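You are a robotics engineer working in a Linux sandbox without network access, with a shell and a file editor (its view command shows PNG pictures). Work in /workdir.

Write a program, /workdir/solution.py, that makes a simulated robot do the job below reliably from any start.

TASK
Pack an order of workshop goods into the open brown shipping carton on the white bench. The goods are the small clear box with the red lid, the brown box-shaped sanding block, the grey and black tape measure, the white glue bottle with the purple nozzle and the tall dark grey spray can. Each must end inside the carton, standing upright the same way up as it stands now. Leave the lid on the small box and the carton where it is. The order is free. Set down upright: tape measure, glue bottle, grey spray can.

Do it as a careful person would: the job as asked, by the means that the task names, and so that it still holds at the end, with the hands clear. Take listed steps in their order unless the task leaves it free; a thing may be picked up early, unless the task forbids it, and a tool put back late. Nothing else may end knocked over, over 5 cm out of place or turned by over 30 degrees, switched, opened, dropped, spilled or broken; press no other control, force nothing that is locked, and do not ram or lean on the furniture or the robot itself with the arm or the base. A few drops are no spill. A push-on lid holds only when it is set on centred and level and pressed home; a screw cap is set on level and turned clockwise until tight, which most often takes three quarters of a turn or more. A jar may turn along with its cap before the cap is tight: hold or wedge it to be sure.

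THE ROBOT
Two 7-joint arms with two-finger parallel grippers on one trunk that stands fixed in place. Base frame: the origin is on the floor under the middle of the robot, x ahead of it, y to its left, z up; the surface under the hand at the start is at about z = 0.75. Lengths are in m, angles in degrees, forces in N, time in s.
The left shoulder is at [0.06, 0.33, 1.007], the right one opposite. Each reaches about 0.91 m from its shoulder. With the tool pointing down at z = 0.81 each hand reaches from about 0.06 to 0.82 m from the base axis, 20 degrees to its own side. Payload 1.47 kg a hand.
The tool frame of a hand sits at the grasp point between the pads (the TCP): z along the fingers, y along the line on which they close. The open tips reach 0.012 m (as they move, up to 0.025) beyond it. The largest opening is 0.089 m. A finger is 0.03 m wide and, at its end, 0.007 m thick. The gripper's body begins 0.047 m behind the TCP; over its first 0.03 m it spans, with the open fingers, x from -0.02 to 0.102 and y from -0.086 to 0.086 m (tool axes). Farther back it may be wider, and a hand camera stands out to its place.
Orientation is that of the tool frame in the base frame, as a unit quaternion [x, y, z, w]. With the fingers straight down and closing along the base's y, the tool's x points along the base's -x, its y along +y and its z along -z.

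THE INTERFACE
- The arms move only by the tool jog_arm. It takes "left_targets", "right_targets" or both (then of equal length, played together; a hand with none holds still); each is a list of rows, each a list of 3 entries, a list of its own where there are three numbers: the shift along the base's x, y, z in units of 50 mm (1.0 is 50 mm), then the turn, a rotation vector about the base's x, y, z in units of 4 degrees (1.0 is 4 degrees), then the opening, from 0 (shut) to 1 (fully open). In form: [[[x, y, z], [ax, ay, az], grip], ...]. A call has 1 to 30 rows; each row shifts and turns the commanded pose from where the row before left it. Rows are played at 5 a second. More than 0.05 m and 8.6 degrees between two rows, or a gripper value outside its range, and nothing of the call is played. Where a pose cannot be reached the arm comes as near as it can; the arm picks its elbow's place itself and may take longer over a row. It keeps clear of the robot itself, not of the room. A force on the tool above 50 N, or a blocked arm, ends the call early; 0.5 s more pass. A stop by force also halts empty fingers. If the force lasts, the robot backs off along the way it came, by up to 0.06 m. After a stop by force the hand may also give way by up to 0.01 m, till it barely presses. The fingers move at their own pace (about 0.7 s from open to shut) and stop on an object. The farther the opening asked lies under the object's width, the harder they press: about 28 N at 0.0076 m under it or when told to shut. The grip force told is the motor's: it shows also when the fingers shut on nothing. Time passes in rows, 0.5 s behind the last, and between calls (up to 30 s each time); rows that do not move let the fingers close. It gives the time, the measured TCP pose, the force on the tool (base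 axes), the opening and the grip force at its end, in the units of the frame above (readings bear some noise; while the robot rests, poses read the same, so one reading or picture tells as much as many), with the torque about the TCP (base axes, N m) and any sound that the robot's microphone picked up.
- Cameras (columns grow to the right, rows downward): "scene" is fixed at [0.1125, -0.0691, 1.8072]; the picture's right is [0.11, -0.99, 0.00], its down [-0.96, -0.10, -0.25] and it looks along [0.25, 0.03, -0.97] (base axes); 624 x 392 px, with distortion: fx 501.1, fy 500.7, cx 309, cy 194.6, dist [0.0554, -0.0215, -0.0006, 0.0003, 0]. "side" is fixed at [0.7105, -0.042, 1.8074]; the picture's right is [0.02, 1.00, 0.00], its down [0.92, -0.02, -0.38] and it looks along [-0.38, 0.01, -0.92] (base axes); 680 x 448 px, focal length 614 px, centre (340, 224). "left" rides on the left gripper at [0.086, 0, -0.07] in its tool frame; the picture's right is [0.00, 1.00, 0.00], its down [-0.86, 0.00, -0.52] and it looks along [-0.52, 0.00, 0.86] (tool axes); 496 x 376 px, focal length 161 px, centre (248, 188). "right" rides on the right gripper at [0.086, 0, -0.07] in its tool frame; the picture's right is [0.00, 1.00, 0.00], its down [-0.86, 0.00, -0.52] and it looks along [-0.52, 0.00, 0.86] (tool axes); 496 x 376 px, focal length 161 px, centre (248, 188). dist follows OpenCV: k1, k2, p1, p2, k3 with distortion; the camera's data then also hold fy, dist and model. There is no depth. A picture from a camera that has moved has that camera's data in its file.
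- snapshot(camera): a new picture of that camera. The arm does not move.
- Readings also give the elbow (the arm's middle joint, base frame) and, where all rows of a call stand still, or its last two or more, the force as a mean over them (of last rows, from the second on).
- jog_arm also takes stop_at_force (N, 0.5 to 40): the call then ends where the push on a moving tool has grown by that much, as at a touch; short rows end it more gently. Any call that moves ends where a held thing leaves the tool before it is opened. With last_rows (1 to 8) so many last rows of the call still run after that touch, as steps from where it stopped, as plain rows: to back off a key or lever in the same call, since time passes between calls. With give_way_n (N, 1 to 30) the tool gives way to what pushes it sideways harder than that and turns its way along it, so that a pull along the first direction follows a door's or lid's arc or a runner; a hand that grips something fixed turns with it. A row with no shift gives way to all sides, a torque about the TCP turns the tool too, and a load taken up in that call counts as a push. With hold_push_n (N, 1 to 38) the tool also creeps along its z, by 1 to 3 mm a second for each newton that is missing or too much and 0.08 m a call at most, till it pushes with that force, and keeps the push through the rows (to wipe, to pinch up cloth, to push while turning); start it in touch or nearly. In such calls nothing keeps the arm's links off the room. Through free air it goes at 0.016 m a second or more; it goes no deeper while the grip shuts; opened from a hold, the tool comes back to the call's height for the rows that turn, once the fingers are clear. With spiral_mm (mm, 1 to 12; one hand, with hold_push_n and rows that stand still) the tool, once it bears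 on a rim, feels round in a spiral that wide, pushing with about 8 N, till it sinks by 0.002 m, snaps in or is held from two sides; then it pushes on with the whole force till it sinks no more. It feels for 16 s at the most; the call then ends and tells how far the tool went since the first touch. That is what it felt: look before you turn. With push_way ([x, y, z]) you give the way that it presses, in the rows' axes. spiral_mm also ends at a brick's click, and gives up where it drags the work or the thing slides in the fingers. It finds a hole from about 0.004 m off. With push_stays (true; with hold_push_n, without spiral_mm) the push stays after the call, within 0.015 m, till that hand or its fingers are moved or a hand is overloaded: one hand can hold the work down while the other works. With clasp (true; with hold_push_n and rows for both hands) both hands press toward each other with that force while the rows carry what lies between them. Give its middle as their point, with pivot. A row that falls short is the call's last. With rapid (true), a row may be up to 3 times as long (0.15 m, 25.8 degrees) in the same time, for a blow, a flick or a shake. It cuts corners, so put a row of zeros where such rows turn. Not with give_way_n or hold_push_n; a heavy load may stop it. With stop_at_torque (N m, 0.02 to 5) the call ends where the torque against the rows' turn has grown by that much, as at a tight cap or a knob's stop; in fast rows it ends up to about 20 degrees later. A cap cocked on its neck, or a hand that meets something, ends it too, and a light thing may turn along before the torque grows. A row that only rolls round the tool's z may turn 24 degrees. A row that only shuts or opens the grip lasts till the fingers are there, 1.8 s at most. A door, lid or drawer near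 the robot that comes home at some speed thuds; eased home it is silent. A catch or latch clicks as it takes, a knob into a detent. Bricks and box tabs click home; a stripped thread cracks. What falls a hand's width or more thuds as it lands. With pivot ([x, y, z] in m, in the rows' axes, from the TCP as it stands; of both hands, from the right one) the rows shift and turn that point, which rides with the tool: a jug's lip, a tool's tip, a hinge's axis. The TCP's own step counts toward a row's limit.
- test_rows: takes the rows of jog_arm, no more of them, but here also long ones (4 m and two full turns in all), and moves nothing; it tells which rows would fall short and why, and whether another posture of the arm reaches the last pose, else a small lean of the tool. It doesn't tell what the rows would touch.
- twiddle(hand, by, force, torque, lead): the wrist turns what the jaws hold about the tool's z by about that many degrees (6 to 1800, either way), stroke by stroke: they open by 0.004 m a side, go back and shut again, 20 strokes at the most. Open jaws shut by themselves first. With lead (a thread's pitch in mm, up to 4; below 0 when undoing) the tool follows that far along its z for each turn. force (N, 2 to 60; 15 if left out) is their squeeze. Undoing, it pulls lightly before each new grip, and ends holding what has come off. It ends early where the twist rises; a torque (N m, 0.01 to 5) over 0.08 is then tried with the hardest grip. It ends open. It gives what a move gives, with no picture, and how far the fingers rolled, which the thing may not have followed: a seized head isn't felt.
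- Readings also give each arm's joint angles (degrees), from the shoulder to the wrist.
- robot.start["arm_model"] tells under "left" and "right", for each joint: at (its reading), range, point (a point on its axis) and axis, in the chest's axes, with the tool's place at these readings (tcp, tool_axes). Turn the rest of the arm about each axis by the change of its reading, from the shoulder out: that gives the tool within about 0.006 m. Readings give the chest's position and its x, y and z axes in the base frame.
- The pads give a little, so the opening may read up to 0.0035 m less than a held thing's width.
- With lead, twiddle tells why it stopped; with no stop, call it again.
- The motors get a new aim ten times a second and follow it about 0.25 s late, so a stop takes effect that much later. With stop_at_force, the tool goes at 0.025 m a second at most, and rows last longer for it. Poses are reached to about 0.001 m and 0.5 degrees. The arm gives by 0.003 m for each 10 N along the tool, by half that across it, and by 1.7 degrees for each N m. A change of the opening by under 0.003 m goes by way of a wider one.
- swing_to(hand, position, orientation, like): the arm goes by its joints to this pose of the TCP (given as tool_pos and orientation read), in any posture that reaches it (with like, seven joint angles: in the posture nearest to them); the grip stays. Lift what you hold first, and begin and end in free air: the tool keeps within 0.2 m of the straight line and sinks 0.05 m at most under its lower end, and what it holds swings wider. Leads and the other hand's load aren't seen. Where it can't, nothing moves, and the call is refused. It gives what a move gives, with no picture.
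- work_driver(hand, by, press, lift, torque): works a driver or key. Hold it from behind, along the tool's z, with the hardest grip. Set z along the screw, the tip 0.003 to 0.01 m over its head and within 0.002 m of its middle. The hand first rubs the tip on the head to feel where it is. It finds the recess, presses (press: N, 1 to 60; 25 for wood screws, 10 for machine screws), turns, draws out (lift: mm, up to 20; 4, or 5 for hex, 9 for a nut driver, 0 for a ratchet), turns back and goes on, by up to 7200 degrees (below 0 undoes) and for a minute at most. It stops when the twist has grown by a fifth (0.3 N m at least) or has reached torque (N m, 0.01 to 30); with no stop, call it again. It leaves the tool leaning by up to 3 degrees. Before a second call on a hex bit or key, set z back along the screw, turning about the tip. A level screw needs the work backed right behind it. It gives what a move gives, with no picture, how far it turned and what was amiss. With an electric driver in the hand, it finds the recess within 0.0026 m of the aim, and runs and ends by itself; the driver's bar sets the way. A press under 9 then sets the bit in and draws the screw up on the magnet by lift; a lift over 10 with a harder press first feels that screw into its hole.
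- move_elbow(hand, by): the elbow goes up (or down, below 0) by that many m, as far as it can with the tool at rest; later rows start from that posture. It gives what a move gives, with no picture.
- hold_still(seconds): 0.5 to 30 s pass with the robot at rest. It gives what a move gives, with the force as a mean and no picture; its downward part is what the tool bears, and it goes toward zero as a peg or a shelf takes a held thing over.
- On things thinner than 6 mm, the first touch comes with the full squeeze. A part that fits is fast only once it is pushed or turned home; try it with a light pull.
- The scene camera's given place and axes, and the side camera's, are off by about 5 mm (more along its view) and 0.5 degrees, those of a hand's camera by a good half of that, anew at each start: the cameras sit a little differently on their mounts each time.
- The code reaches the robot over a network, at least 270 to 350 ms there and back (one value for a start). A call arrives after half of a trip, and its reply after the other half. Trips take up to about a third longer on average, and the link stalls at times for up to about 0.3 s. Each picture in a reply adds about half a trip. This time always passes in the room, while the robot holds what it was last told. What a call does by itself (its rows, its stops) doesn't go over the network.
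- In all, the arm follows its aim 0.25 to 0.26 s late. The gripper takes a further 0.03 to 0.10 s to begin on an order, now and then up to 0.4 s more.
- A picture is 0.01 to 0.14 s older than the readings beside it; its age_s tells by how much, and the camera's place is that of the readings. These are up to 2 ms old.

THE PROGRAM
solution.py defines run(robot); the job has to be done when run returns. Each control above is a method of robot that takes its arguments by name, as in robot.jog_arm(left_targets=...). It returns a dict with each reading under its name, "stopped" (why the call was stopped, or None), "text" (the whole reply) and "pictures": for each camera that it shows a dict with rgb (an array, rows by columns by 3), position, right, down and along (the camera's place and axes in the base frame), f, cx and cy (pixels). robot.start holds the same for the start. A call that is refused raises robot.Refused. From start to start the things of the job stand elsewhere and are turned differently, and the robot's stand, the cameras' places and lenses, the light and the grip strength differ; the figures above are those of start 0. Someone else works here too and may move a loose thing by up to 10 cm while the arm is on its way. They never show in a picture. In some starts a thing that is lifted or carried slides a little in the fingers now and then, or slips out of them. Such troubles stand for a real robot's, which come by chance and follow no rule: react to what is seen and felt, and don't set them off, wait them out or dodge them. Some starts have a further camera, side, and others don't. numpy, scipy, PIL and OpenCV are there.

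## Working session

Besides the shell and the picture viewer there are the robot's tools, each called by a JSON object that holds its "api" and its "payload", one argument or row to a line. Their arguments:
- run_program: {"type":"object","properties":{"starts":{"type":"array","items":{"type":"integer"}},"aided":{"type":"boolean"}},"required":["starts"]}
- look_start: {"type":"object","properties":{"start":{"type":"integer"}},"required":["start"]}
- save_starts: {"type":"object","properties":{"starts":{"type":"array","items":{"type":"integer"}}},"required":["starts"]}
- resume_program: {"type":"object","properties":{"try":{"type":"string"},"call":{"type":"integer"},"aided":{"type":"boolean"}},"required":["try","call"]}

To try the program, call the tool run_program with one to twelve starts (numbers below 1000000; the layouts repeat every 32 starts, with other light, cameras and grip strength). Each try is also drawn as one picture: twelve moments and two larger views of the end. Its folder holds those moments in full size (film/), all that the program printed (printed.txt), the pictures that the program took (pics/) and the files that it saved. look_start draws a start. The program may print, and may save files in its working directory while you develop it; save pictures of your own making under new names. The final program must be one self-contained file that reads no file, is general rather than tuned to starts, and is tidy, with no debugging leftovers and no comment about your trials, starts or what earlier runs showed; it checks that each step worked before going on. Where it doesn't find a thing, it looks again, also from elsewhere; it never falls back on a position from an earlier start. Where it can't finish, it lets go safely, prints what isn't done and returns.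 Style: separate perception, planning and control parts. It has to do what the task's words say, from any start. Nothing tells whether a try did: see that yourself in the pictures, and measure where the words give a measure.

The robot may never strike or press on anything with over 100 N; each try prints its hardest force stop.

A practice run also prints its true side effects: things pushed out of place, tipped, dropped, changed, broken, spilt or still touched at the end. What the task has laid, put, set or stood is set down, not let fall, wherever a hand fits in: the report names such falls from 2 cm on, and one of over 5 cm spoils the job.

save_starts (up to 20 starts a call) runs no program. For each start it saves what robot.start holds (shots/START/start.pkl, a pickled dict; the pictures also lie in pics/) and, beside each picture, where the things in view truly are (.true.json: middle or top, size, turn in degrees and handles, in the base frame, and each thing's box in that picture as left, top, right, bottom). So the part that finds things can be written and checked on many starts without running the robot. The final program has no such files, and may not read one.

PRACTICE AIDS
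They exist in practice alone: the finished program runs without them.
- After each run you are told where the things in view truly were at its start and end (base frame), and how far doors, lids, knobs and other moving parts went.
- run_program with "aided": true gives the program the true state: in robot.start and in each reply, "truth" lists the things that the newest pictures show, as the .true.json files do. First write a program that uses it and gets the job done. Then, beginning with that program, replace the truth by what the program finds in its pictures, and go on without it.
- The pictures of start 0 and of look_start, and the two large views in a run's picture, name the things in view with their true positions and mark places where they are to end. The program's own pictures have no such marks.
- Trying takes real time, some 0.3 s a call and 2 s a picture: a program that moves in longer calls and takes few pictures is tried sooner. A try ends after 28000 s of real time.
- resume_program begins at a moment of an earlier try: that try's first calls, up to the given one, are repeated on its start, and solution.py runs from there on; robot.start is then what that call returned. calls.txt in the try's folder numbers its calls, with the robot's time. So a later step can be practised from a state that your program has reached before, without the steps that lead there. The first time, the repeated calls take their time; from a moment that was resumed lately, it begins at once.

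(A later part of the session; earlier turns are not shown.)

```bash
cd /workdir; cat > tab.py <<'E'
import json,glob,pickle,os
import numpy as np
A={}
for s in sorted(int(os.path.basename(p)) for p in glob.glob('shots/*')):
    d=pickle.load(open(f'shots/{s}/start.pkl','rb'));P=d['pictures']
    th={}
    for f in glob.glob(f'shots/{s}/pics/*.true.json'):
        for t in json.load(open(f))['things']: th[t['name']]=t
    print('==',s,'side' in P, d['left_tool_pos'],d['right_tool_pos'],d['chest position'],P['scene']['position'],P['scene']['rgb'].shape,P['scene']['f'],P['left']['f'],P['left']['rgb'].shape)
    for n,t in th.items():
        A.setdefault(n,[]).append((s,t))
for n,l in A.items():
    print(n,len(l))
    for s,t in l: print('   ',s,t.get('centre',t.get('top')),t.get('size'),t.get('yaw'),t.get('foot_top_z'))
E
python3 tab.py
```

```text
== 0 True [0.4348, 0.1577, 1.0319] [0.3909, -0.248, 1.1048] [0.0001, 0.0, 1.0072] [ 0.1125 -0.0691  1.8072] (392, 624, 3) 501.1 160.7 (376, 496, 3)
== 1 True [0.3608, 0.1528, 1.1045] [0.4153, -0.2044, 1.0561] [0.0002, 0.0002, 1.007] [0.4255 0.3594 2.1421] (392, 624, 3) 498.9 160.7 (376, 496, 3)
== 3 True [0.4516, 0.1015, 1.0012] [0.5581, -0.3481, 1.0373] [-0.0, -0.0001, 1.007] [ 0.419  -0.1386  1.9406] (392, 624, 3) 390.2 160.7 (376, 496, 3)
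== 4 True [0.4257, 0.1815, 1.0811] [0.4368, -0.1528, 1.0425] [0.0, 0.0, 1.007] [ 0.8521 -0.023   2.1407] (392, 624, 3) 524.2 160.7 (376, 496, 3)
== 5 True [0.4462, 0.1226, 1.0088] [0.4302, -0.3163, 1.0271] [-0.0002, -0.0001, 1.0072] [ 0.8222 -0.1534  1.844 ] (392, 624, 3) 349.8 160.7 (376, 496, 3)
== 6 True [0.451, 0.1041, 1.0542] [0.3811, -0.2622, 1.0751] [0.0, 0.0, 1.007] [ 0.7605 -0.1396  1.8646] (392, 624, 3) 507.9 160.7 (376, 496, 3)
== 7 True [0.4541, 0.0899, 1.0015] [0.4396, -0.326, 1.061] [0.0001, 0.0001, 1.0071] [ 0.5373 -0.1084  1.944 ] (392, 624, 3) 391.8 160.7 (376, 496, 3)
== 8 True [0.4562, 0.0767, 1.0286] [0.3863, -0.2545, 1.0749] [-0.0, 0.0001, 1.0069] [ 0.7854 -0.3096  2.2038] (392, 624, 3) 524.2 160.7 (376, 496, 3)
== 9 True [0.3813, 0.0891, 1.0868] [0.4043, -0.2255, 1.104] [0.0001, 0.0, 1.007] [ 0.6952 -0.1531  1.8171] (392, 624, 3) 350.0 160.7 (376, 496, 3)
== 10 True [0.4397, 0.145, 0.9947] [0.4198, -0.1952, 1.0637] [-0.0001, 0.0001, 1.007] [ 0.8361 -0.2661  2.1539] (392, 624, 3) 438.5 160.7 (376, 496, 3)
== 11 True [0.4621, 0.0215, 1.0117] [0.3585, -0.2922, 1.1006] [0.0001, -0.0, 1.007] [ 0.6497 -0.4052  1.7982] (392, 624, 3) 511.9 160.7 (376, 496, 3)
== 12 True [0.3785, 0.1008, 1.0969] [0.4342, -0.2559, 1.0225] [0.0, -0.0001, 1.0071] [ 0.635  -0.2566  1.8555] (392, 624, 3) 488.5 160.7 (376, 496, 3)
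== 13 True [0.3853, 0.0699, 1.0721] [0.4056, -0.2229, 1.0338] [0.0002, 0.0, 1.007] [ 0.6793 -0.1154  1.8982] (392, 624, 3) 342.5 160.7 (376, 496, 3)
== 15 True [0.5166, 0.0271, 1.0236] [0.4357, -0.4699, 1.0295] [0.0001, 0.0002, 1.007] [ 0.2395 -0.3415  1.8529] (392, 624, 3) 502.7 160.7 (376, 496, 3)
== 16 True [0.4253, 0.1823, 1.0543] [0.3727, -0.1201, 1.0752] [0.0, 0.0001, 1.0071] [ 0.491  -0.0352  1.8293] (392, 624, 3) 399.6 160.7 (376, 496, 3)
== 17 True [0.3888, 0.047, 1.0787] [0.3976, -0.2367, 1.0936] [-0.0001, -0.0, 1.0069] [ 0.6008 -0.2387  1.9411] (392, 624, 3) 242.3 160.7 (376, 496, 3)
== 18 True [0.4438, 0.1312, 0.9971] [0.4132, -0.2868, 1.0365] [0.0001, -0.0, 1.0071] [ 0.7256 -0.2986  1.8378] (392, 624, 3) 303.0 160.7 (376, 496, 3)
== 19 True [0.3891, 0.0437, 1.075] [0.3749, -0.2715, 1.0994] [-0.0001, -0.0001, 1.007] [ 0.7198 -0.1928  1.873 ] (392, 624, 3) 500.4 160.7 (376, 496, 3)
== 20 True [0.3849, 0.0721, 1.0613] [0.4676, -0.3299, 1.0474] [-0.0001, 0.0001, 1.0071] [ 0.5292 -0.4423  1.862 ] (392, 624, 3) 418.7 160.7 (376, 496, 3)
== 21 True [0.4207, 0.1925, 1.0726] [0.4819, -0.2419, 0.9994] [-0.0001, -0.0, 1.007] [0.4298 0.1787 1.8392] (392, 624, 3) 325.2 160.7 (376, 496, 3)
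== 22 True [0.3815, 0.0873, 1.0612] [0.4185, -0.1979, 1.0842] [0.0, 0.0, 1.0071] [0.3705 0.0559 1.85  ] (392, 624, 3) 347.4 160.7 (376, 496, 3)
== 23 True [0.4596, 0.0547, 0.9745] [0.4826, -0.331, 0.999] [-0.0, -0.0001, 1.007] [ 0.379  -0.1705  1.8625] (392, 624, 3) 326.4 160.7 (376, 496, 3)
== 24 True [0.371, 0.1259, 1.072] [0.3229, -0.632, 0.966] [0.0001, 0.0001, 1.0071] [ 0.6897 -0.1302  1.8853] (392, 624, 3) 434.8 160.7 (376, 496, 3)
== 25 True [0.4334, 0.162, 1.0624] [0.5495, -0.3302, 1.0624] [0.0, -0.0001, 1.0072] [ 0.0943 -0.0745  1.8065] (392, 624, 3) 413.7 160.7 (376, 496, 3)
== 26 True [0.3858, 0.0666, 1.064] [0.381, -0.2628, 1.1047] [0.0, 0.0, 1.007] [ 0.6574 -0.1047  1.901 ] (392, 624, 3) 436.9 160.7 (376, 496, 3)
== 27 True [0.3825, 0.0842, 1.0566] [0.3149, -0.6388, 1.0121] [-0.0001, -0.0001, 1.0071] [ 0.7189 -0.1614  1.9067] (392, 624, 3) 455.1 160.7 (376, 496, 3)
== 28 True [0.3892, 0.0413, 1.0992] [0.546, -0.3185, 1.0019] [0.0, 0.0001, 1.0071] [ 0.7618 -0.1663  1.8506] (392, 624, 3) 440.5 160.7 (376, 496, 3)
== 29 True [0.4454, 0.1258, 1.0229] [0.4709, -0.2562, 1.0235] [-0.0, 0.0, 1.0068] [ 0.2087 -0.0896  1.8949] (392, 624, 3) 401.8 160.7 (376, 496, 3)
== 30 True [0.446, 0.1223, 1.0494] [0.3759, -0.2703, 1.0889] [-0.0, -0.0001, 1.0068] [ 0.6904 -0.258   1.8458] (392, 624, 3) 324.7 160.7 (376, 496, 3)
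== 31 True [0.4491, 0.112, 1.0483] [0.4042, -0.2255, 1.1012] [0.0004, 0.0, 1.0071] [ 0.7899 -0.1043  1.8688] (392, 624, 3) 366.9 160.7 (376, 496, 3)
== 46 True [0.4483, 0.1152, 1.0532] [0.4339, -0.3301, 1.053] [0.0001, 0.0, 1.0072] [ 0.1428 -0.1546  2.1641] (392, 624, 3) 524.2 160.7 (376, 496, 3)
peg box 30
    0 [0.35, -0.34, 0.78] [0.162, 0.09, 0.061] -90.0 [0.75, 0.811]
    1 [0.35, -0.29, 0.78] [0.162, 0.09, 0.061] -90.0 [0.75, 0.811]
    3 [0.35, -0.29, 0.78] [0.162, 0.09, 0.061] -90.0 [0.75, 0.811]
    4 [0.35, -0.29, 0.78] [0.162, 0.09, 0.061] -90.0 [0.75, 0.811]
    5 [0.35, -0.34, 0.78] [0.162, 0.09, 0.061] -90.0 [0.75, 0.811]
    6 [0.35, -0.34, 0.78] [0.162, 0.09, 0.061] -90.0 [0.75, 0.811]
    7 [0.35, -0.34, 0.78] [0.162, 0.09, 0.061] -90.0 [0.75, 0.811]
    8 [0.35, -0.34, 0.78] [0.162, 0.09, 0.061] -90.0 [0.75, 0.811]
    9 [0.35, -0.29, 0.78] [0.162, 0.09, 0.061] -90.0 [0.75, 0.811]
    10 [0.35, -0.29, 0.78] [0.162, 0.09, 0.061] -90.0 [0.75, 0.811]
    11 [0.35, -0.39, 0.78] [0.162, 0.09, 0.061] -90.0 [0.75, 0.811]
    12 [0.35, -0.34, 0.78] [0.162, 0.09, 0.061] -90.0 [0.75, 0.811]
    13 [0.35, -0.34, 0.78] [0.162, 0.09, 0.061] -90.0 [0.75, 0.811]
    15 [0.35, -0.39, 0.78] [0.162, 0.09, 0.061] -90.0 [0.75, 0.811]
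    16 [0.35, -0.24, 0.78] [0.162, 0.09, 0.061] -90.0 [0.75, 0.811]
    17 [0.35, -0.34, 0.78] [0.162, 0.09, 0.061] -90.0 [0.75, 0.811]
    18 [0.35, -0.34, 0.78] [0.162, 0.09, 0.061] -90.0 [0.75, 0.811]
    19 [0.35, -0.34, 0.78] [0.162, 0.09, 0.061] -90.0 [0.75, 0.811]
    20 [0.35, -0.34, 0.78] [0.162, 0.09, 0.061] -90.0 [0.75, 0.811]
    21 [0.35, -0.34, 0.78] [0.162, 0.09, 0.061] -90.0 [0.75, 0.811]
    22 [0.35, -0.34, 0.78] [0.162, 0.09, 0.061] -90.0 [0.75, 0.811]
    24 [0.35, -0.34, 0.78] [0.162, 0.09, 0.061] -90.0 [0.75, 0.811]
    25 [0.3, -0.29, 0.78] [0.162, 0.09, 0.061] -90.0 [0.75, 0.811]
    26 [0.35, -0.34, 0.78] [0.162, 0.09, 0.061] -90.0 [0.75, 0.811]
    27 [0.35, -0.34, 0.78] [0.162, 0.09, 0.061] -90.0 [0.75, 0.811]
    28 [0.35, -0.34, 0.78] [0.162, 0.09, 0.061] -90.0 [0.75, 0.811]
    29 [0.35, -0.34, 0.78] [0.162, 0.09, 0.061] -90.0 [0.75, 0.811]
    30 [0.35, -0.29, 0.78] [0.162, 0.09, 0.061] -90.0 [0.75, 0.811]
    31 [0.35, -0.34, 0.78] [0.162, 0.09, 0.061] -90.0 [0.75, 0.811]
    46 [0.35, -0.39, 0.78] [0.162, 0.09, 0.061] -90.0 [0.75, 0.811]
carton 31
    0 [0.594, -0.203, 0.756] [0.321, 0.241] 92.0 None
    1 [0.62, -0.101, 0.756] [0.321, 0.241] -90.0 None
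    3 [0.677, -0.204, 0.756] [0.321, 0.241] -170.0 None
    4 [0.62, -0.101, 0.756] [0.321, 0.241] -90.0 None
    5 [0.67, -0.217, 0.756] [0.321, 0.241] -24.0 None
    6 [0.671, -0.213, 0.756] [0.321, 0.241] 174.0 None
    7 [0.638, -0.272, 0.756] [0.321, 0.241] -4.0 None
    8 [0.713, -0.227, 0.756] [0.321, 0.241] 91.0 None
    9 [0.645, -0.142, 0.756] [0.321, 0.241] -180.0 None
    10 [0.662, -0.17, 0.756] [0.321, 0.241] 94.0 None
    11 [0.694, -0.227, 0.756] [0.321, 0.241] -4.0 None
    12 [0.65, -0.225, 0.756] [0.321, 0.241] 93.0 None
    13 [0.664, -0.208, 0.756] [0.321, 0.241] -19.0 None
    15 [0.69, -0.323, 0.756] [0.321, 0.241] -176.0 None
    16 [0.62, -0.051, 0.756] [0.321, 0.241] -90.0 None
    17 [0.719, -0.228, 0.756] [0.321, 0.241] 158.0 None
    18 [0.696, -0.222, 0.756] [0.321, 0.241] 179.0 None
    19 [0.642, -0.2, 0.756] [0.321, 0.241] -177.0 None
    20 [0.72, -0.254, 0.756] [0.321, 0.241] 9.0 None
    21 [0.62, -0.151, 0.756] [0.321, 0.241] -90.0 None
    22 [0.62, -0.151, 0.756] [0.321, 0.241] -90.0 None
    23 [0.62, -0.201, 0.756] [0.321, 0.241] -90.0 None
    24 [0.62, -0.151, 0.756] [0.321, 0.241] -90.0 None
    25 [0.57, -0.101, 0.756] [0.321, 0.241] -90.0 None
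    26 [0.686, -0.279, 0.756] [0.321, 0.241] -179.0 None
    27 [0.73, -0.212, 0.756] [0.321, 0.241] -85.0 None
    28 [0.741, -0.213, 0.756] [0.321, 0.241] -87.0 None
    29 [0.654, -0.212, 0.756] [0.321, 0.241] 96.0 None
    30 [0.686, -0.166, 0.756] [0.321, 0.241] 75.0 None
    31 [0.678, -0.212, 0.756] [0.321, 0.241] 12.0 None
    46 [0.62, -0.201, 0.756] [0.321, 0.241] -90.0 None
sanding block 31
    0 [0.353, -0.14, 0.765] [0.11, 0.062, 0.03] 138.0 [0.75, 0.78]
    1 [0.379, -0.134, 0.765] [0.11, 0.062, 0.03] -29.0 [0.75, 0.78]
    3 [0.388, -0.109, 0.765] [0.11, 0.062, 0.03] 86.0 [0.75, 0.78]
    4 [0.357, -0.081, 0.765] [0.11, 0.062, 0.03] 35.0 [0.75, 0.78]
    5 [0.343, -0.119, 0.765] [0.11, 0.062, 0.03] -170.0 [0.75, 0.78]
    6 [0.355, -0.2, 0.765] [0.11, 0.062, 0.03] 11.0 [0.75, 0.78]
    7 [0.343, -0.18, 0.765] [0.11, 0.062, 0.03] -44.0 [0.75, 0.78]
    8 [0.399, -0.17, 0.765] [0.11, 0.062, 0.03] 172.0 [0.75, 0.78]
    9 [0.343, -0.121, 0.765] [0.11, 0.062, 0.03] -140.0 [0.75, 0.78]
    10 [0.368, -0.011, 0.765] [0.11, 0.062, 0.03] -88.0 [0.75, 0.78]
    11 [0.33, -0.204, 0.765] [0.11, 0.062, 0.03] 179.0 [0.75, 0.78]
    12 [0.35, -0.16, 0.765] [0.11, 0.062, 0.03] -90.0 [0.75, 0.78]
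    13 [0.36, -0.085, 0.765] [0.11, 0.062, 0.03] -170.0 [0.75, 0.78]
    15 [0.43, -0.129, 0.765] [0.11, 0.062, 0.03] -78.0 [0.75, 0.78]
    16 [0.399, -0.072, 0.765] [0.11, 0.062, 0.03] -14.0 [0.75, 0.78]
    17 [0.409, -0.181, 0.765] [0.11, 0.062, 0.03] 106.0 [0.75, 0.78]
    18 [0.395, -0.179, 0.765] [0.11, 0.062, 0.03] -136.0 [0.75, 0.78]
    19 [0.354, -0.183, 0.765] [0.11, 0.062, 0.03] -164.0 [0.75, 0.78]
    20 [0.477, 0.027, 0.765] [0.11, 0.062, 0.03] 165.0 [0.75, 0.78]
    21 [0.417, -0.069, 0.765] [0.11, 0.062, 0.03] 77.0 [0.75, 0.78]
    22 [0.39, -0.162, 0.765] [0.11, 0.062, 0.03] 45.0 [0.75, 0.78]
    23 [0.395, -0.25, 0.765] [0.11, 0.062, 0.03] -179.0 [0.75, 0.78]
    24 [0.385, -0.189, 0.765] [0.11, 0.062, 0.03] 22.0 [0.75, 0.78]
    25 [0.358, -0.1, 0.765] [0.11, 0.062, 0.03] 82.0 [0.75, 0.78]
    26 [0.434, -0.17, 0.765] [0.11, 0.062, 0.03] -70.0 [0.75, 0.78]
    27 [0.386, -0.157, 0.765] [0.11, 0.062, 0.03] -48.0 [0.75, 0.78]
    28 [0.484, -0.197, 0.765] [0.11, 0.062, 0.03] 85.0 [0.75, 0.78]
    29 [0.402, -0.153, 0.765] [0.11, 0.062, 0.03] 128.0 [0.75, 0.78]
    30 [0.359, -0.129, 0.765] [0.11, 0.062, 0.03] 19.0 [0.75, 0.78]
    31 [0.384, -0.009, 0.765] [0.11, 0.062, 0.03] -11.0 [0.75, 0.78]
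    46 [0.356, -0.237, 0.765] [0.11, 0.062, 0.03] 156.0 [0.75, 0.78]
tape measure 31
    0 [0.484, 0.075, 0.783] [0.072, 0.032, 0.067] -174.0 [0.75, 0.817]
    1 [0.405, 0.143, 0.783] [0.072, 0.032, 0.067] -102.0 [0.75, 0.817]
    3 [0.532, 0.094, 0.783] [0.072, 0.032, 0.067] -74.0 [0.75, 0.817]
    4 [0.542, 0.134, 0.783] [0.072, 0.032, 0.067] 39.0 [0.75, 0.817]
    5 [0.35, -0.005, 0.783] [0.072, 0.032, 0.067] 109.0 [0.75, 0.817]
    6 [0.395, 0.007, 0.783] [0.072, 0.032, 0.067] 67.0 [0.75, 0.817]
    7 [0.412, -0.008, 0.783] [0.072, 0.032, 0.067] 76.0 [0.75, 0.817]
    8 [0.472, 0.135, 0.783] [0.072, 0.032, 0.067] 24.0 [0.75, 0.817]
    9 [0.322, 0.046, 0.783] [0.072, 0.032, 0.067] -166.0 [0.75, 0.817]
    10 [0.471, 0.16, 0.783] [0.072, 0.032, 0.067] 73.0 [0.75, 0.817]
    11 [0.349, -0.11, 0.783] [0.072, 0.032, 0.067] 167.0 [0.75, 0.817]
    12 [0.397, -0.062, 0.783] [0.072, 0.032, 0.067] -166.0 [0.75, 0.817]
    13 [0.343, 0.048, 0.783] [0.072, 0.032, 0.067] -143.0 [0.75, 0.817]
    15 [0.527, -0.096, 0.783] [0.072, 0.032, 0.067] -155.0 [0.75, 0.817]
    16 [0.331, 0.244, 0.783] [0.072, 0.032, 0.067] 98.0 [0.75, 0.817]
    17 [0.373, -0.069, 0.783] [0.072, 0.032, 0.067] 145.0 [0.75, 0.817]
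    18 [0.391, 0.065, 0.783] [0.072, 0.032, 0.067] 135.0 [0.75, 0.817]
    19 [0.324, -0.024, 0.783] [0.072, 0.032, 0.067] 141.0 [0.75, 0.817]
    20 [0.478, 0.114, 0.783] [0.072, 0.032, 0.067] 180.0 [0.75, 0.817]
    21 [0.482, 0.121, 0.783] [0.072, 0.032, 0.067] -122.0 [0.75, 0.817]
    22 [0.399, -0.046, 0.783] [0.072, 0.032, 0.067] -164.0 [0.75, 0.817]
    23 [0.329, -0.04, 0.783] [0.072, 0.032, 0.067] 81.0 [0.75, 0.817]
    24 [0.432, -0.053, 0.783] [0.072, 0.032, 0.067] -94.0 [0.75, 0.817]
    25 [0.264, -0.126, 0.783] [0.072, 0.032, 0.067] 106.0 [0.75, 0.817]
    26 [0.383, -0.013, 0.783] [0.072, 0.032, 0.067] 86.0 [0.75, 0.817]
    27 [0.42, 0.053, 0.783] [0.072, 0.032, 0.067] -167.0 [0.75, 0.817]
    28 [0.352, -0.071, 0.783] [0.072, 0.032, 0.067] -4.0 [0.75, 0.817]
    29 [0.363, 0.005, 0.783] [0.072, 0.032, 0.067] 41.0 [0.75, 0.817]
    30 [0.318, 0.002, 0.783] [0.072, 0.032, 0.067] 64.0 [0.75, 0.817]
    31 [0.396, 0.157, 0.783] [0.072, 0.032, 0.067] 63.0 [0.75, 0.817]
    46 [0.385, -0.079, 0.783] [0.072, 0.032, 0.067] 144.0 [0.75, 0.817]
glue bottle 31
    0 [0.409, 0.128, 0.837] [0.066, 0.042, 0.175] -90.0 [0.75, 0.925]
    1 [0.433, 0.255, 0.837] [0.066, 0.042, 0.175] -175.0 [0.75, 0.925]
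    3 [0.527, 0.432, 0.837] [0.066, 0.042, 0.175] -106.0 [0.75, 0.925]
    4 [0.434, 0.436, 0.837] [0.066, 0.042, 0.175] 135.0 [0.75, 0.925]
    5 [0.495, 0.133, 0.837] [0.066, 0.042, 0.175] -114.0 [0.75, 0.925]
    6 [0.477, 0.378, 0.837] [0.066, 0.042, 0.175] -17.0 [0.75, 0.925]
    7 [0.418, 0.387, 0.837] [0.066, 0.042, 0.175] -56.0 [0.75, 0.925]
    8 [0.486, 0.304, 0.837] [0.066, 0.042, 0.175] -58.0 [0.75, 0.925]
    9 [0.433, 0.223, 0.837] [0.066, 0.042, 0.175] 97.0 [0.75, 0.925]
    10 [0.398, 0.318, 0.837] [0.066, 0.042, 0.175] 165.0 [0.75, 0.925]
    11 [0.551, 0.039, 0.837] [0.066, 0.042, 0.175] 48.0 [0.75, 0.925]
    12 [0.491, 0.297, 0.837] [0.066, 0.042, 0.175] 62.0 [0.75, 0.925]
    13 [0.365, 0.32, 0.837] [0.066, 0.042, 0.175] 110.0 [0.75, 0.925]
    15 [0.518, 0.142, 0.837] [0.066, 0.042, 0.175] -38.0 [0.75, 0.925]
    16 [0.54, 0.231, 0.837] [0.066, 0.042, 0.175] 79.0 [0.75, 0.925]
    17 [0.466, 0.357, 0.837] [0.066, 0.042, 0.175] -58.0 [0.75, 0.925]
    18 [0.536, 0.237, 0.837] [0.066, 0.042, 0.175] -70.0 [0.75, 0.925]
    19 [0.345, 0.363, 0.837] [0.066, 0.042, 0.175] 128.0 [0.75, 0.925]
    20 [0.465, 0.179, 0.837] [0.066, 0.042, 0.175] -8.0 [0.75, 0.925]
    21 [0.382, 0.072, 0.837] [0.066, 0.042, 0.175] -24.0 [0.75, 0.925]
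    22 [0.436, 0.163, 0.837] [0.066, 0.042, 0.175] 33.0 [0.75, 0.925]
    23 [0.511, 0.325, 0.837] [0.066, 0.042, 0.175] -160.0 [0.75, 0.925]
    24 [0.46, 0.339, 0.837] [0.066, 0.042, 0.175] -113.0 [0.75, 0.925]
    25 [0.441, 0.334, 0.837] [0.066, 0.042, 0.175] -56.0 [0.75, 0.925]
    26 [0.331, 0.222, 0.837] [0.066, 0.042, 0.175] -3.0 [0.75, 0.925]
    27 [0.493, 0.322, 0.837] [0.066, 0.042, 0.175] -145.0 [0.75, 0.925]
    28 [0.385, 0.192, 0.837] [0.066, 0.042, 0.175] 100.0 [0.75, 0.925]
    29 [0.413, 0.391, 0.837] [0.066, 0.042, 0.175] -166.0 [0.75, 0.925]
    30 [0.495, 0.205, 0.837] [0.066, 0.042, 0.175] 175.0 [0.75, 0.925]
    31 [0.51, 0.135, 0.837] [0.066, 0.042, 0.175] 169.0 [0.75, 0.925]
    46 [0.337, 0.112, 0.837] [0.066, 0.042, 0.175] -176.0 [0.75, 0.925]
grey primer can 31
    0 [0.371, 0.274, 0.857] [0.052, 0.052, 0.215] 56.0 [0.75, 0.965]
    1 [0.35, 0.356, 0.857] [0.052, 0.052, 0.215] -16.0 [0.75, 0.965]
    3 [0.377, 0.065, 0.857] [0.052, 0.052, 0.215] -29.0 [0.75, 0.965]
    4 [0.382, 0.025, 0.857] [0.052, 0.052, 0.215] -133.0 [0.75, 0.965]
    5 [0.41, 0.226, 0.857] [0.052, 0.052, 0.215] -135.0 [0.75, 0.965]
    6 [0.373, 0.257, 0.857] [0.052, 0.052, 0.215] 167.0 [0.75, 0.965]
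    7 [0.501, 0.071, 0.857] [0.052, 0.052, 0.215] 179.0 [0.75, 0.965]
    8 [0.39, -0.085, 0.857] [0.052, 0.052, 0.215] 74.0 [0.75, 0.965]
    9 [0.422, 0.324, 0.857] [0.052, 0.052, 0.215] 147.0 [0.75, 0.965]
    10 [0.461, 0.033, 0.857] [0.052, 0.052, 0.215] -142.0 [0.75, 0.965]
    11 [0.426, 0.044, 0.857] [0.052, 0.052, 0.215] -86.0 [0.75, 0.965]
    12 [0.383, 0.173, 0.857] [0.052, 0.052, 0.215] -85.0 [0.75, 0.965]
    13 [0.522, 0.081, 0.857] [0.052, 0.052, 0.215] 67.0 [0.75, 0.965]
    15 [0.511, -0.009, 0.857] [0.052, 0.052, 0.215] 119.0 [0.75, 0.965]
    16 [0.347, 0.359, 0.857] [0.052, 0.052, 0.215] 124.0 [0.75, 0.965]
    17 [0.455, 0.113, 0.857] [0.052, 0.052, 0.215] 40.0 [0.75, 0.965]
    18 [0.394, 0.348, 0.857] [0.052, 0.052, 0.215] 168.0 [0.75, 0.965]
    19 [0.321, 0.097, 0.857] [0.052, 0.052, 0.215] 51.0 [0.75, 0.965]
    20 [0.458, 0.301, 0.857] [0.052, 0.052, 0.215] 167.0 [0.75, 0.965]
    21 [0.38, 0.373, 0.857] [0.052, 0.052, 0.215] -104.0 [0.75, 0.965]
    22 [0.437, 0.357, 0.857] [0.052, 0.052, 0.215] 64.0 [0.75, 0.965]
    23 [0.367, 0.043, 0.857] [0.052, 0.052, 0.215] -4.0 [0.75, 0.965]
    24 [0.317, 0.284, 0.858] [0.052, 0.052, 0.215] 16.0 [0.75, 0.965]
    25 [0.321, 0.339, 0.857] [0.052, 0.052, 0.215] 127.0 [0.75, 0.965]
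    26 [0.451, 0.052, 0.857] [0.052, 0.052, 0.215] 85.0 [0.75, 0.965]
    27 [0.369, 0.185, 0.857] [0.052, 0.052, 0.215] 132.0 [0.75, 0.965]
    28 [0.516, 0.042, 0.857] [0.052, 0.052, 0.215] -69.0 [0.75, 0.965]
    29 [0.384, 0.245, 0.857] [0.052, 0.052, 0.215] 93.0 [0.75, 0.965]
    30 [0.425, 0.05, 0.857] [0.052, 0.052, 0.215] -21.0 [0.75, 0.965]
    31 [0.462, 0.346, 0.857] [0.052, 0.052, 0.215] -86.0 [0.75, 0.965]
    46 [0.343, 0.275, 0.857] [0.052, 0.052, 0.215] 112.0 [0.75, 0.965]
lid 31
    0 [0.35, -0.34, 0.809] [0.17, 0.098, 0.017] -90.0 [0.801, 0.818]
    1 [0.35, -0.29, 0.809] [0.17, 0.098, 0.017] -90.0 [0.801, 0.818]
    3 [0.35, -0.29, 0.809] [0.17, 0.098, 0.017] -90.0 [0.801, 0.818]
    4 [0.35, -0.29, 0.809] [0.17, 0.098, 0.017] -90.0 [0.801, 0.818]
    5 [0.35, -0.34, 0.809] [0.17, 0.098, 0.017] -90.0 [0.801, 0.818]
    6 [0.35, -0.34, 0.809] [0.17, 0.098, 0.017] -90.0 [0.801, 0.818]
    7 [0.35, -0.34, 0.809] [0.17, 0.098, 0.017] -90.0 [0.801, 0.818]
    8 [0.35, -0.34, 0.809] [0.17, 0.098, 0.017] -90.0 [0.801, 0.818]
    9 [0.35, -0.29, 0.809] [0.17, 0.098, 0.017] -90.0 [0.801, 0.818]
    10 [0.35, -0.29, 0.809] [0.17, 0.098, 0.017] -90.0 [0.801, 0.818]
    11 [0.35, -0.39, 0.809] [0.17, 0.098, 0.017] -90.0 [0.801, 0.818]
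    12 [0.35, -0.34, 0.809] [0.17, 0.098, 0.017] -90.0 [0.801, 0.818]
    13 [0.35, -0.34, 0.809] [0.17, 0.098, 0.017] -90.0 [0.801, 0.818]
    15 [0.35, -0.39, 0.809] [0.17, 0.098, 0.017] -90.0 [0.801, 0.818]
    16 [0.35, -0.24, 0.809] [0.17, 0.098, 0.017] -90.0 [0.801, 0.818]
    17 [0.35, -0.34, 0.809] [0.17, 0.098, 0.017] -90.0 [0.801, 0.818]
    18 [0.35, -0.34, 0.809] [0.17, 0.098, 0.017] -90.0 [0.801, 0.818]
    19 [0.35, -0.34, 0.809] [0.17, 0.098, 0.017] -90.0 [0.801, 0.818]
    20 [0.35, -0.34, 0.809] [0.17, 0.098, 0.017] -90.0 [0.801, 0.818]
    21 [0.35, -0.34, 0.809] [0.17, 0.098, 0.017] -90.0 [0.801, 0.818]
    22 [0.35, -0.34, 0.809] [0.17, 0.098, 0.017] -90.0 [0.801, 0.818]
    23 [0.35, -0.39, 0.809] [0.17, 0.098, 0.017] -90.0 [0.801, 0.818]
    24 [0.35, -0.34, 0.809] [0.17, 0.098, 0.017] -90.0 [0.801, 0.818]
    25 [0.3, -0.29, 0.809] [0.17, 0.098, 0.017] -90.0 [0.801, 0.818]
    26 [0.35, -0.34, 0.809] [0.17, 0.098, 0.017] -90.0 [0.801, 0.818]
    27 [0.35, -0.34, 0.809] [0.17, 0.098, 0.017] -90.0 [0.801, 0.818]
    28 [0.35, -0.34, 0.809] [0.17, 0.098, 0.017] -90.0 [0.801, 0.818]
    29 [0.35, -0.34, 0.809] [0.17, 0.098, 0.017] -90.0 [0.801, 0.818]
    30 [0.35, -0.29, 0.809] [0.17, 0.098, 0.017] -90.0 [0.801, 0.818]
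    31 [0.35, -0.34, 0.809] [0.17, 0.098, 0.017] -90.0 [0.801, 0.818]
    46 [0.35, -0.39, 0.809] [0.17, 0.098, 0.017] -90.0 [0.801, 0.818]
open cardboard box 29
    0 [0.597, -0.201, 0.86] [0.368, 0.287, 0.22] 92.0 [0.75, 0.97]
    1 [0.617, -0.104, 0.86] [0.368, 0.287, 0.22] -90.0 [0.75, 0.97]
    3 [0.674, -0.202, 0.86] [0.368, 0.287, 0.22] -170.0 [0.75, 0.97]
    4 [0.617, -0.104, 0.86] [0.368, 0.287, 0.22] -90.0 [0.75, 0.97]
    5 [0.671, -0.221, 0.86] [0.368, 0.287, 0.22] -24.0 [0.75, 0.97]
    6 [0.669, -0.21, 0.86] [0.368, 0.287, 0.22] 174.0 [0.75, 0.97]
    7 [0.64, -0.275, 0.86] [0.368, 0.287, 0.22] -4.0 [0.75, 0.97]
    8 [0.716, -0.225, 0.86] [0.368, 0.287, 0.22] 91.0 [0.75, 0.97]
    9 [0.643, -0.139, 0.86] [0.368, 0.287, 0.22] -180.0 [0.75, 0.97]
    10 [0.665, -0.168, 0.86] [0.368, 0.287, 0.22] 94.0 [0.75, 0.97]
    11 [0.696, -0.23, 0.86] [0.368, 0.287, 0.22] -4.0 [0.75, 0.97]
    12 [0.653, -0.223, 0.86] [0.368, 0.287, 0.22] 93.0 [0.75, 0.97]
    13 [0.665, -0.211, 0.86] [0.368, 0.287, 0.22] -19.0 [0.75, 0.97]
    15 [0.688, -0.32, 0.86] [0.368, 0.287, 0.22] -176.0 [0.75, 0.97]
    16 [0.617, -0.054, 0.86] [0.368, 0.287, 0.22] -90.0 [0.75, 0.97]
    17 [0.718, -0.225, 0.86] [0.368, 0.287, 0.22] 158.0 [0.75, 0.97]
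    18 [0.694, -0.219, 0.86] [0.368, 0.287, 0.22] 179.0 [0.75, 0.97]
    19 [0.64, -0.197, 0.86] [0.368, 0.287, 0.22] -177.0 [0.75, 0.97]
    20 [0.722, -0.256, 0.86] [0.368, 0.287, 0.22] 9.0 [0.75, 0.97]
    21 [0.617, -0.154, 0.86] [0.368, 0.287, 0.22] -90.0 [0.75, 0.97]
    22 [0.617, -0.154, 0.86] [0.368, 0.287, 0.22] -90.0 [0.75, 0.97]
    23 [0.617, -0.204, 0.86] [0.368, 0.287, 0.22] -90.0 [0.75, 0.97]
    25 [0.567, -0.103, 0.86] [0.368, 0.287, 0.22] -90.0 [0.75, 0.97]
    26 [0.684, -0.276, 0.86] [0.368, 0.287, 0.22] -179.0 [0.75, 0.97]
    28 [0.738, -0.215, 0.86] [0.368, 0.287, 0.22] -87.0 [0.75, 0.97]
    29 [0.657, -0.21, 0.86] [0.368, 0.287, 0.22] 96.0 [0.75, 0.97]
    30 [0.689, -0.165, 0.86] [0.368, 0.287, 0.22] 75.0 [0.75, 0.97]
    31 [0.681, -0.214, 0.86] [0.368, 0.287, 0.22] 12.0 [0.75, 0.97]
    46 [0.617, -0.203, 0.86] [0.368, 0.287, 0.22] -90.0 [0.75, 0.97]
measuring jug 29
    0 [0.685, 0.24, 0.822] [0.173, 0.12, 0.145] -30.0 [0.75, 0.895]
    3 [0.685, 0.29, 0.822] [0.173, 0.12, 0.145] -30.0 [0.75, 0.895]
    4 [0.685, 0.29, 0.822] [0.173, 0.12, 0.145] -30.0 [0.75, 0.895]
    5 [0.685, 0.24, 0.822] [0.173, 0.12, 0.145] -30.0 [0.75, 0.895]
    6 [0.685, 0.24, 0.822] [0.173, 0.12, 0.145] -30.0 [0.75, 0.895]
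    7 [0.685, 0.24, 0.822] [0.173, 0.12, 0.145] -30.0 [0.75, 0.895]
    8 [0.685, 0.24, 0.822] [0.173, 0.12, 0.145] -30.0 [0.75, 0.895]
    9 [0.685, 0.29, 0.822] [0.173, 0.12, 0.145] -30.0 [0.75, 0.895]
    10 [0.685, 0.29, 0.822] [0.173, 0.12, 0.145] -30.0 [0.75, 0.895]
    11 [0.685, 0.19, 0.822] [0.173, 0.12, 0.145] -30.0 [0.75, 0.895]
    12 [0.685, 0.24, 0.822] [0.173, 0.12, 0.145] -30.0 [0.75, 0.895]
    13 [0.685, 0.24, 0.822] [0.173, 0.12, 0.145] -30.0 [0.75, 0.895]
    15 [0.685, 0.19, 0.822] [0.173, 0.12, 0.145] -30.0 [0.75, 0.895]
    16 [0.685, 0.34, 0.822] [0.173, 0.12, 0.145] -30.0 [0.75, 0.895]
    17 [0.685, 0.24, 0.822] [0.173, 0.12, 0.145] -30.0 [0.75, 0.895]
    18 [0.685, 0.24, 0.822] [0.173, 0.12, 0.145] -30.0 [0.75, 0.895]
    19 [0.685, 0.24, 0.822] [0.173, 0.12, 0.145] -30.0 [0.75, 0.895]
    20 [0.685, 0.24, 0.822] [0.173, 0.12, 0.145] -30.0 [0.75, 0.895]
    21 [0.685, 0.24, 0.822] [0.173, 0.12, 0.145] -30.0 [0.75, 0.895]
    22 [0.685, 0.24, 0.822] [0.173, 0.12, 0.145] -30.0 [0.75, 0.895]
    23 [0.685, 0.19, 0.822] [0.173, 0.12, 0.145] -30.0 [0.75, 0.895]
    24 [0.685, 0.24, 0.822] [0.173, 0.12, 0.145] -30.0 [0.75, 0.895]
    25 [0.635, 0.29, 0.822] [0.173, 0.12, 0.145] -30.0 [0.75, 0.895]
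    26 [0.685, 0.24, 0.822] [0.173, 0.12, 0.145] -30.0 [0.75, 0.895]
    27 [0.685, 0.24, 0.822] [0.173, 0.12, 0.145] -30.0 [0.75, 0.895]
    29 [0.685, 0.24, 0.822] [0.173, 0.12, 0.145] -30.0 [0.75, 0.895]
    30 [0.685, 0.29, 0.822] [0.173, 0.12, 0.145] -30.0 [0.75, 0.895]
    31 [0.685, 0.24, 0.822] [0.173, 0.12, 0.145] -30.0 [0.75, 0.895]
    46 [0.685, 0.19, 0.822] [0.173, 0.12, 0.145] -30.0 [0.75, 0.895]
latex dish 25
    0 [0.7, 0.065, 0.775] [0.104, 0.101, 0.051] -90.0 [0.75, 0.801]
    3 [0.7, 0.115, 0.775] [0.104, 0.101, 0.051] -90.0 [0.75, 0.801]
    4 [0.7, 0.116, 0.775] [0.104, 0.101, 0.051] -90.0 [0.75, 0.801]
    5 [0.7, 0.065, 0.775] [0.104, 0.101, 0.051] -90.0 [0.75, 0.801]
    6 [0.7, 0.065, 0.775] [0.104, 0.101, 0.051] -90.0 [0.75, 0.801]
    7 [0.7, 0.065, 0.775] [0.104, 0.101, 0.051] -90.0 [0.75, 0.801]
    8 [0.7, 0.065, 0.775] [0.104, 0.101, 0.051] -90.0 [0.75, 0.801]
    10 [0.7, 0.115, 0.775] [0.104, 0.101, 0.051] -90.0 [0.75, 0.801]
    11 [0.7, 0.015, 0.775] [0.104, 0.101, 0.051] -90.0 [0.75, 0.801]
    13 [0.7, 0.065, 0.775] [0.104, 0.101, 0.051] -90.0 [0.75, 0.801]
    15 [0.7, 0.015, 0.775] [0.104, 0.101, 0.051] -90.0 [0.75, 0.801]
    16 [0.7, 0.166, 0.775] [0.104, 0.101, 0.051] -90.0 [0.75, 0.801]
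    17 [0.7, 0.065, 0.775] [0.104, 0.101, 0.051] -90.0 [0.75, 0.801]
    18 [0.7, 0.065, 0.775] [0.104, 0.101, 0.051] -90.0 [0.75, 0.801]
    19 [0.7, 0.065, 0.775] [0.104, 0.101, 0.051] -90.0 [0.75, 0.801]
    20 [0.7, 0.065, 0.775] [0.104, 0.101, 0.051] -90.0 [0.75, 0.801]
    21 [0.7, 0.066, 0.775] [0.104, 0.101, 0.051] -90.0 [0.75, 0.801]
    22 [0.7, 0.066, 0.775] [0.104, 0.101, 0.051] -90.0 [0.75, 0.801]
    23 [0.7, 0.016, 0.775] [0.104, 0.101, 0.051] -90.0 [0.75, 0.801]
    25 [0.65, 0.116, 0.775] [0.104, 0.101, 0.051] -90.0 [0.75, 0.801]
    26 [0.7, 0.065, 0.775] [0.104, 0.101, 0.051] -90.0 [0.75, 0.801]
    29 [0.7, 0.065, 0.775] [0.104, 0.101, 0.051] -90.0 [0.75, 0.801]
    30 [0.7, 0.115, 0.775] [0.104, 0.101, 0.051] -90.0 [0.75, 0.801]
    31 [0.7, 0.065, 0.775] [0.104, 0.101, 0.051] -90.0 [0.75, 0.801]
    46 [0.7, 0.016, 0.775] [0.104, 0.101, 0.051] -90.0 [0.75, 0.801]
tiny coir wisp 30
    0 [0.266, -0.448, 0.754] None None None
    1 [0.266, -0.398, 0.754] None None None
    3 [0.266, -0.398, 0.754] None None None
    4 [0.266, -0.398, 0.754] None None None
    5 [0.266, -0.448, 0.754] None None None
    6 [0.266, -0.448, 0.754] None None None
    7 [0.266, -0.448, 0.754] None None None
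    8 [0.266, -0.448, 0.754] None None None
    9 [0.266, -0.398, 0.754] None None None
    10 [0.266, -0.398, 0.754] None None None
    11 [0.266, -0.498, 0.754] None None None
    12 [0.266, -0.448, 0.754] None None None
    13 [0.266, -0.448, 0.754] None None None
    15 [0.266, -0.498, 0.754] None None None
    16 [0.266, -0.348, 0.754] None None None
    17 [0.266, -0.448, 0.754] None None None
    18 [0.266, -0.448, 0.754] None None None
    19 [0.266, -0.448, 0.754] None None None
    20 [0.266, -0.448, 0.754] None None None
    21 [0.266, -0.448, 0.754] None None None
    22 [0.266, -0.448, 0.754] None None None
    23 [0.266, -0.498, 0.754] None None None
    24 [0.266, -0.448, 0.754] None None None
    26 [0.266, -0.448, 0.754] None None None
    27 [0.266, -0.448, 0.754] None None None
    28 [0.266, -0.448, 0.754] None None None
    29 [0.266, -0.448, 0.754] None None None
    30 [0.266, -0.398, 0.754] None None None
    31 [0.266, -0.448, 0.754] None None None
    46 [0.266, -0.498, 0.754] None None None
pale coir ply 25
    1 [0.415, -0.479, 0.752] None None None
    3 [0.415, -0.479, 0.752] None None None
    4 [0.415, -0.479, 0.752] None None None
    5 [0.415, -0.529, 0.752] None None None
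    6 [0.415, -0.529, 0.752] None None None
    7 [0.415, -0.529, 0.752] None None None
    8 [0.415, -0.529, 0.752] None None None
    9 [0.415, -0.479, 0.752] None None None
    10 [0.415, -0.479, 0.752] None None None
    12 [0.415, -0.529, 0.752] None None None
    13 [0.415, -0.529, 0.752] None None None
    15 [0.415, -0.579, 0.752] None None None
    18 [0.415, -0.529, 0.752] None None None
    19 [0.415, -0.529, 0.752] None None None
    20 [0.415, -0.529, 0.752] None None None
    21 [0.415, -0.529, 0.752] None None None
    23 [0.415, -0.579, 0.752] None None None
    24 [0.415, -0.529, 0.752] None None None
    25 [0.365, -0.479, 0.752] None None None
    26 [0.415, -0.529, 0.752] None None None
    27 [0.415, -0.529, 0.752] None None None
    28 [0.415, -0.529, 0.752] None None None
    29 [0.415, -0.529, 0.752] None None None
    30 [0.415, -0.479, 0.752] None None None
    46 [0.415, -0.579, 0.752] None None None
long coir sheet 25
    1 [0.425, -0.479, 0.751] None None None
    3 [0.425, -0.479, 0.751] None None None
    4 [0.425, -0.479, 0.751] None None None
    5 [0.425, -0.529, 0.751] None None None
    6 [0.425, -0.529, 0.751] None None None
    7 [0.425, -0.529, 0.751] None None None
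    8 [0.425, -0.529, 0.751] None None None
    9 [0.425, -0.479, 0.751] None None None
    10 [0.425, -0.479, 0.751] None None None
    12 [0.425, -0.529, 0.751] None None None
    13 [0.425, -0.529, 0.751] None None None
    15 [0.425, -0.579, 0.751] None None None
    18 [0.425, -0.529, 0.751] None None None
    19 [0.425, -0.529, 0.751] None None None
    20 [0.425, -0.529, 0.751] None None None
    21 [0.425, -0.529, 0.751] None None None
    23 [0.425, -0.579, 0.751] None None None
    24 [0.425, -0.529, 0.751] None None None
    25 [0.375, -0.479, 0.751] None None None
    26 [0.425, -0.529, 0.751] None None None
    27 [0.425, -0.529, 0.751] None None None
    28 [0.425, -0.529, 0.751] None None None
    29 [0.425, -0.529, 0.751] None None None
    30 [0.425, -0.479, 0.751] None None None
    46 [0.425, -0.579, 0.751] None None None
fine coir wisp 5
    3 [0.61, -0.64, 0.754] None None None
    15 [0.609, -0.74, 0.754] None None None
    24 [0.61, -0.69, 0.754] None None None
    25 [0.56, -0.64, 0.754] None None None
    27 [0.61, -0.69, 0.754] None None None
narrow coir offcut 3
    15 [0.305, -0.732, 0.753] None None None
    24 [0.305, -0.682, 0.753] None None None
    27 [0.305, -0.682, 0.753] None None None
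pointed coir offcut 3
    15 [0.267, -0.732, 0.751] None None None
    24 [0.267, -0.682, 0.751] None None None
    27 [0.267, -0.682, 0.751] None None None
shaggy coir mat 2
    24 [0.367, -0.768, 0.751] None None None
    27 [0.367, -0.768, 0.751] None None None
coir fluff 2
    24 [0.237, -0.783, 0.758] None None None
    27 [0.237, -0.783, 0.758] None None None
```

```bash
cd /workdir; cat > mont.py <<'E'
import pickle,sys,cv2,numpy as np
cam=sys.argv[1]; ss=[int(a) for a in sys.argv[3:]]
ims=[]
for s in ss:
    P=pickle.load(open(f'shots/{s}/start.pkl','rb'))['pictures']
    im=cv2.cvtColor(P[cam]['rgb'],cv2.COLOR_RGB2BGR).copy()
    cv2.putText(im,str(s),(5,20),0,0.7,(0,255,255),2)
    ims.append(im)
while len(ims)%3: ims.append(ims[0]*0)
cv2.imwrite(sys.argv[2],np.vstack([np.hstack(ims[i:i+3]) for i in range(0,len(ims),3)]))
E
mkdir -p tmp; python3 mont.py scene tmp/m1.png 0 1 3 4 5 6 7 8 9 10 11 12;python3 mont.py scene tmp/m2.png 13 15 16 17 18 19 20 21 22 23 24 25
```

```text
(no output)
```

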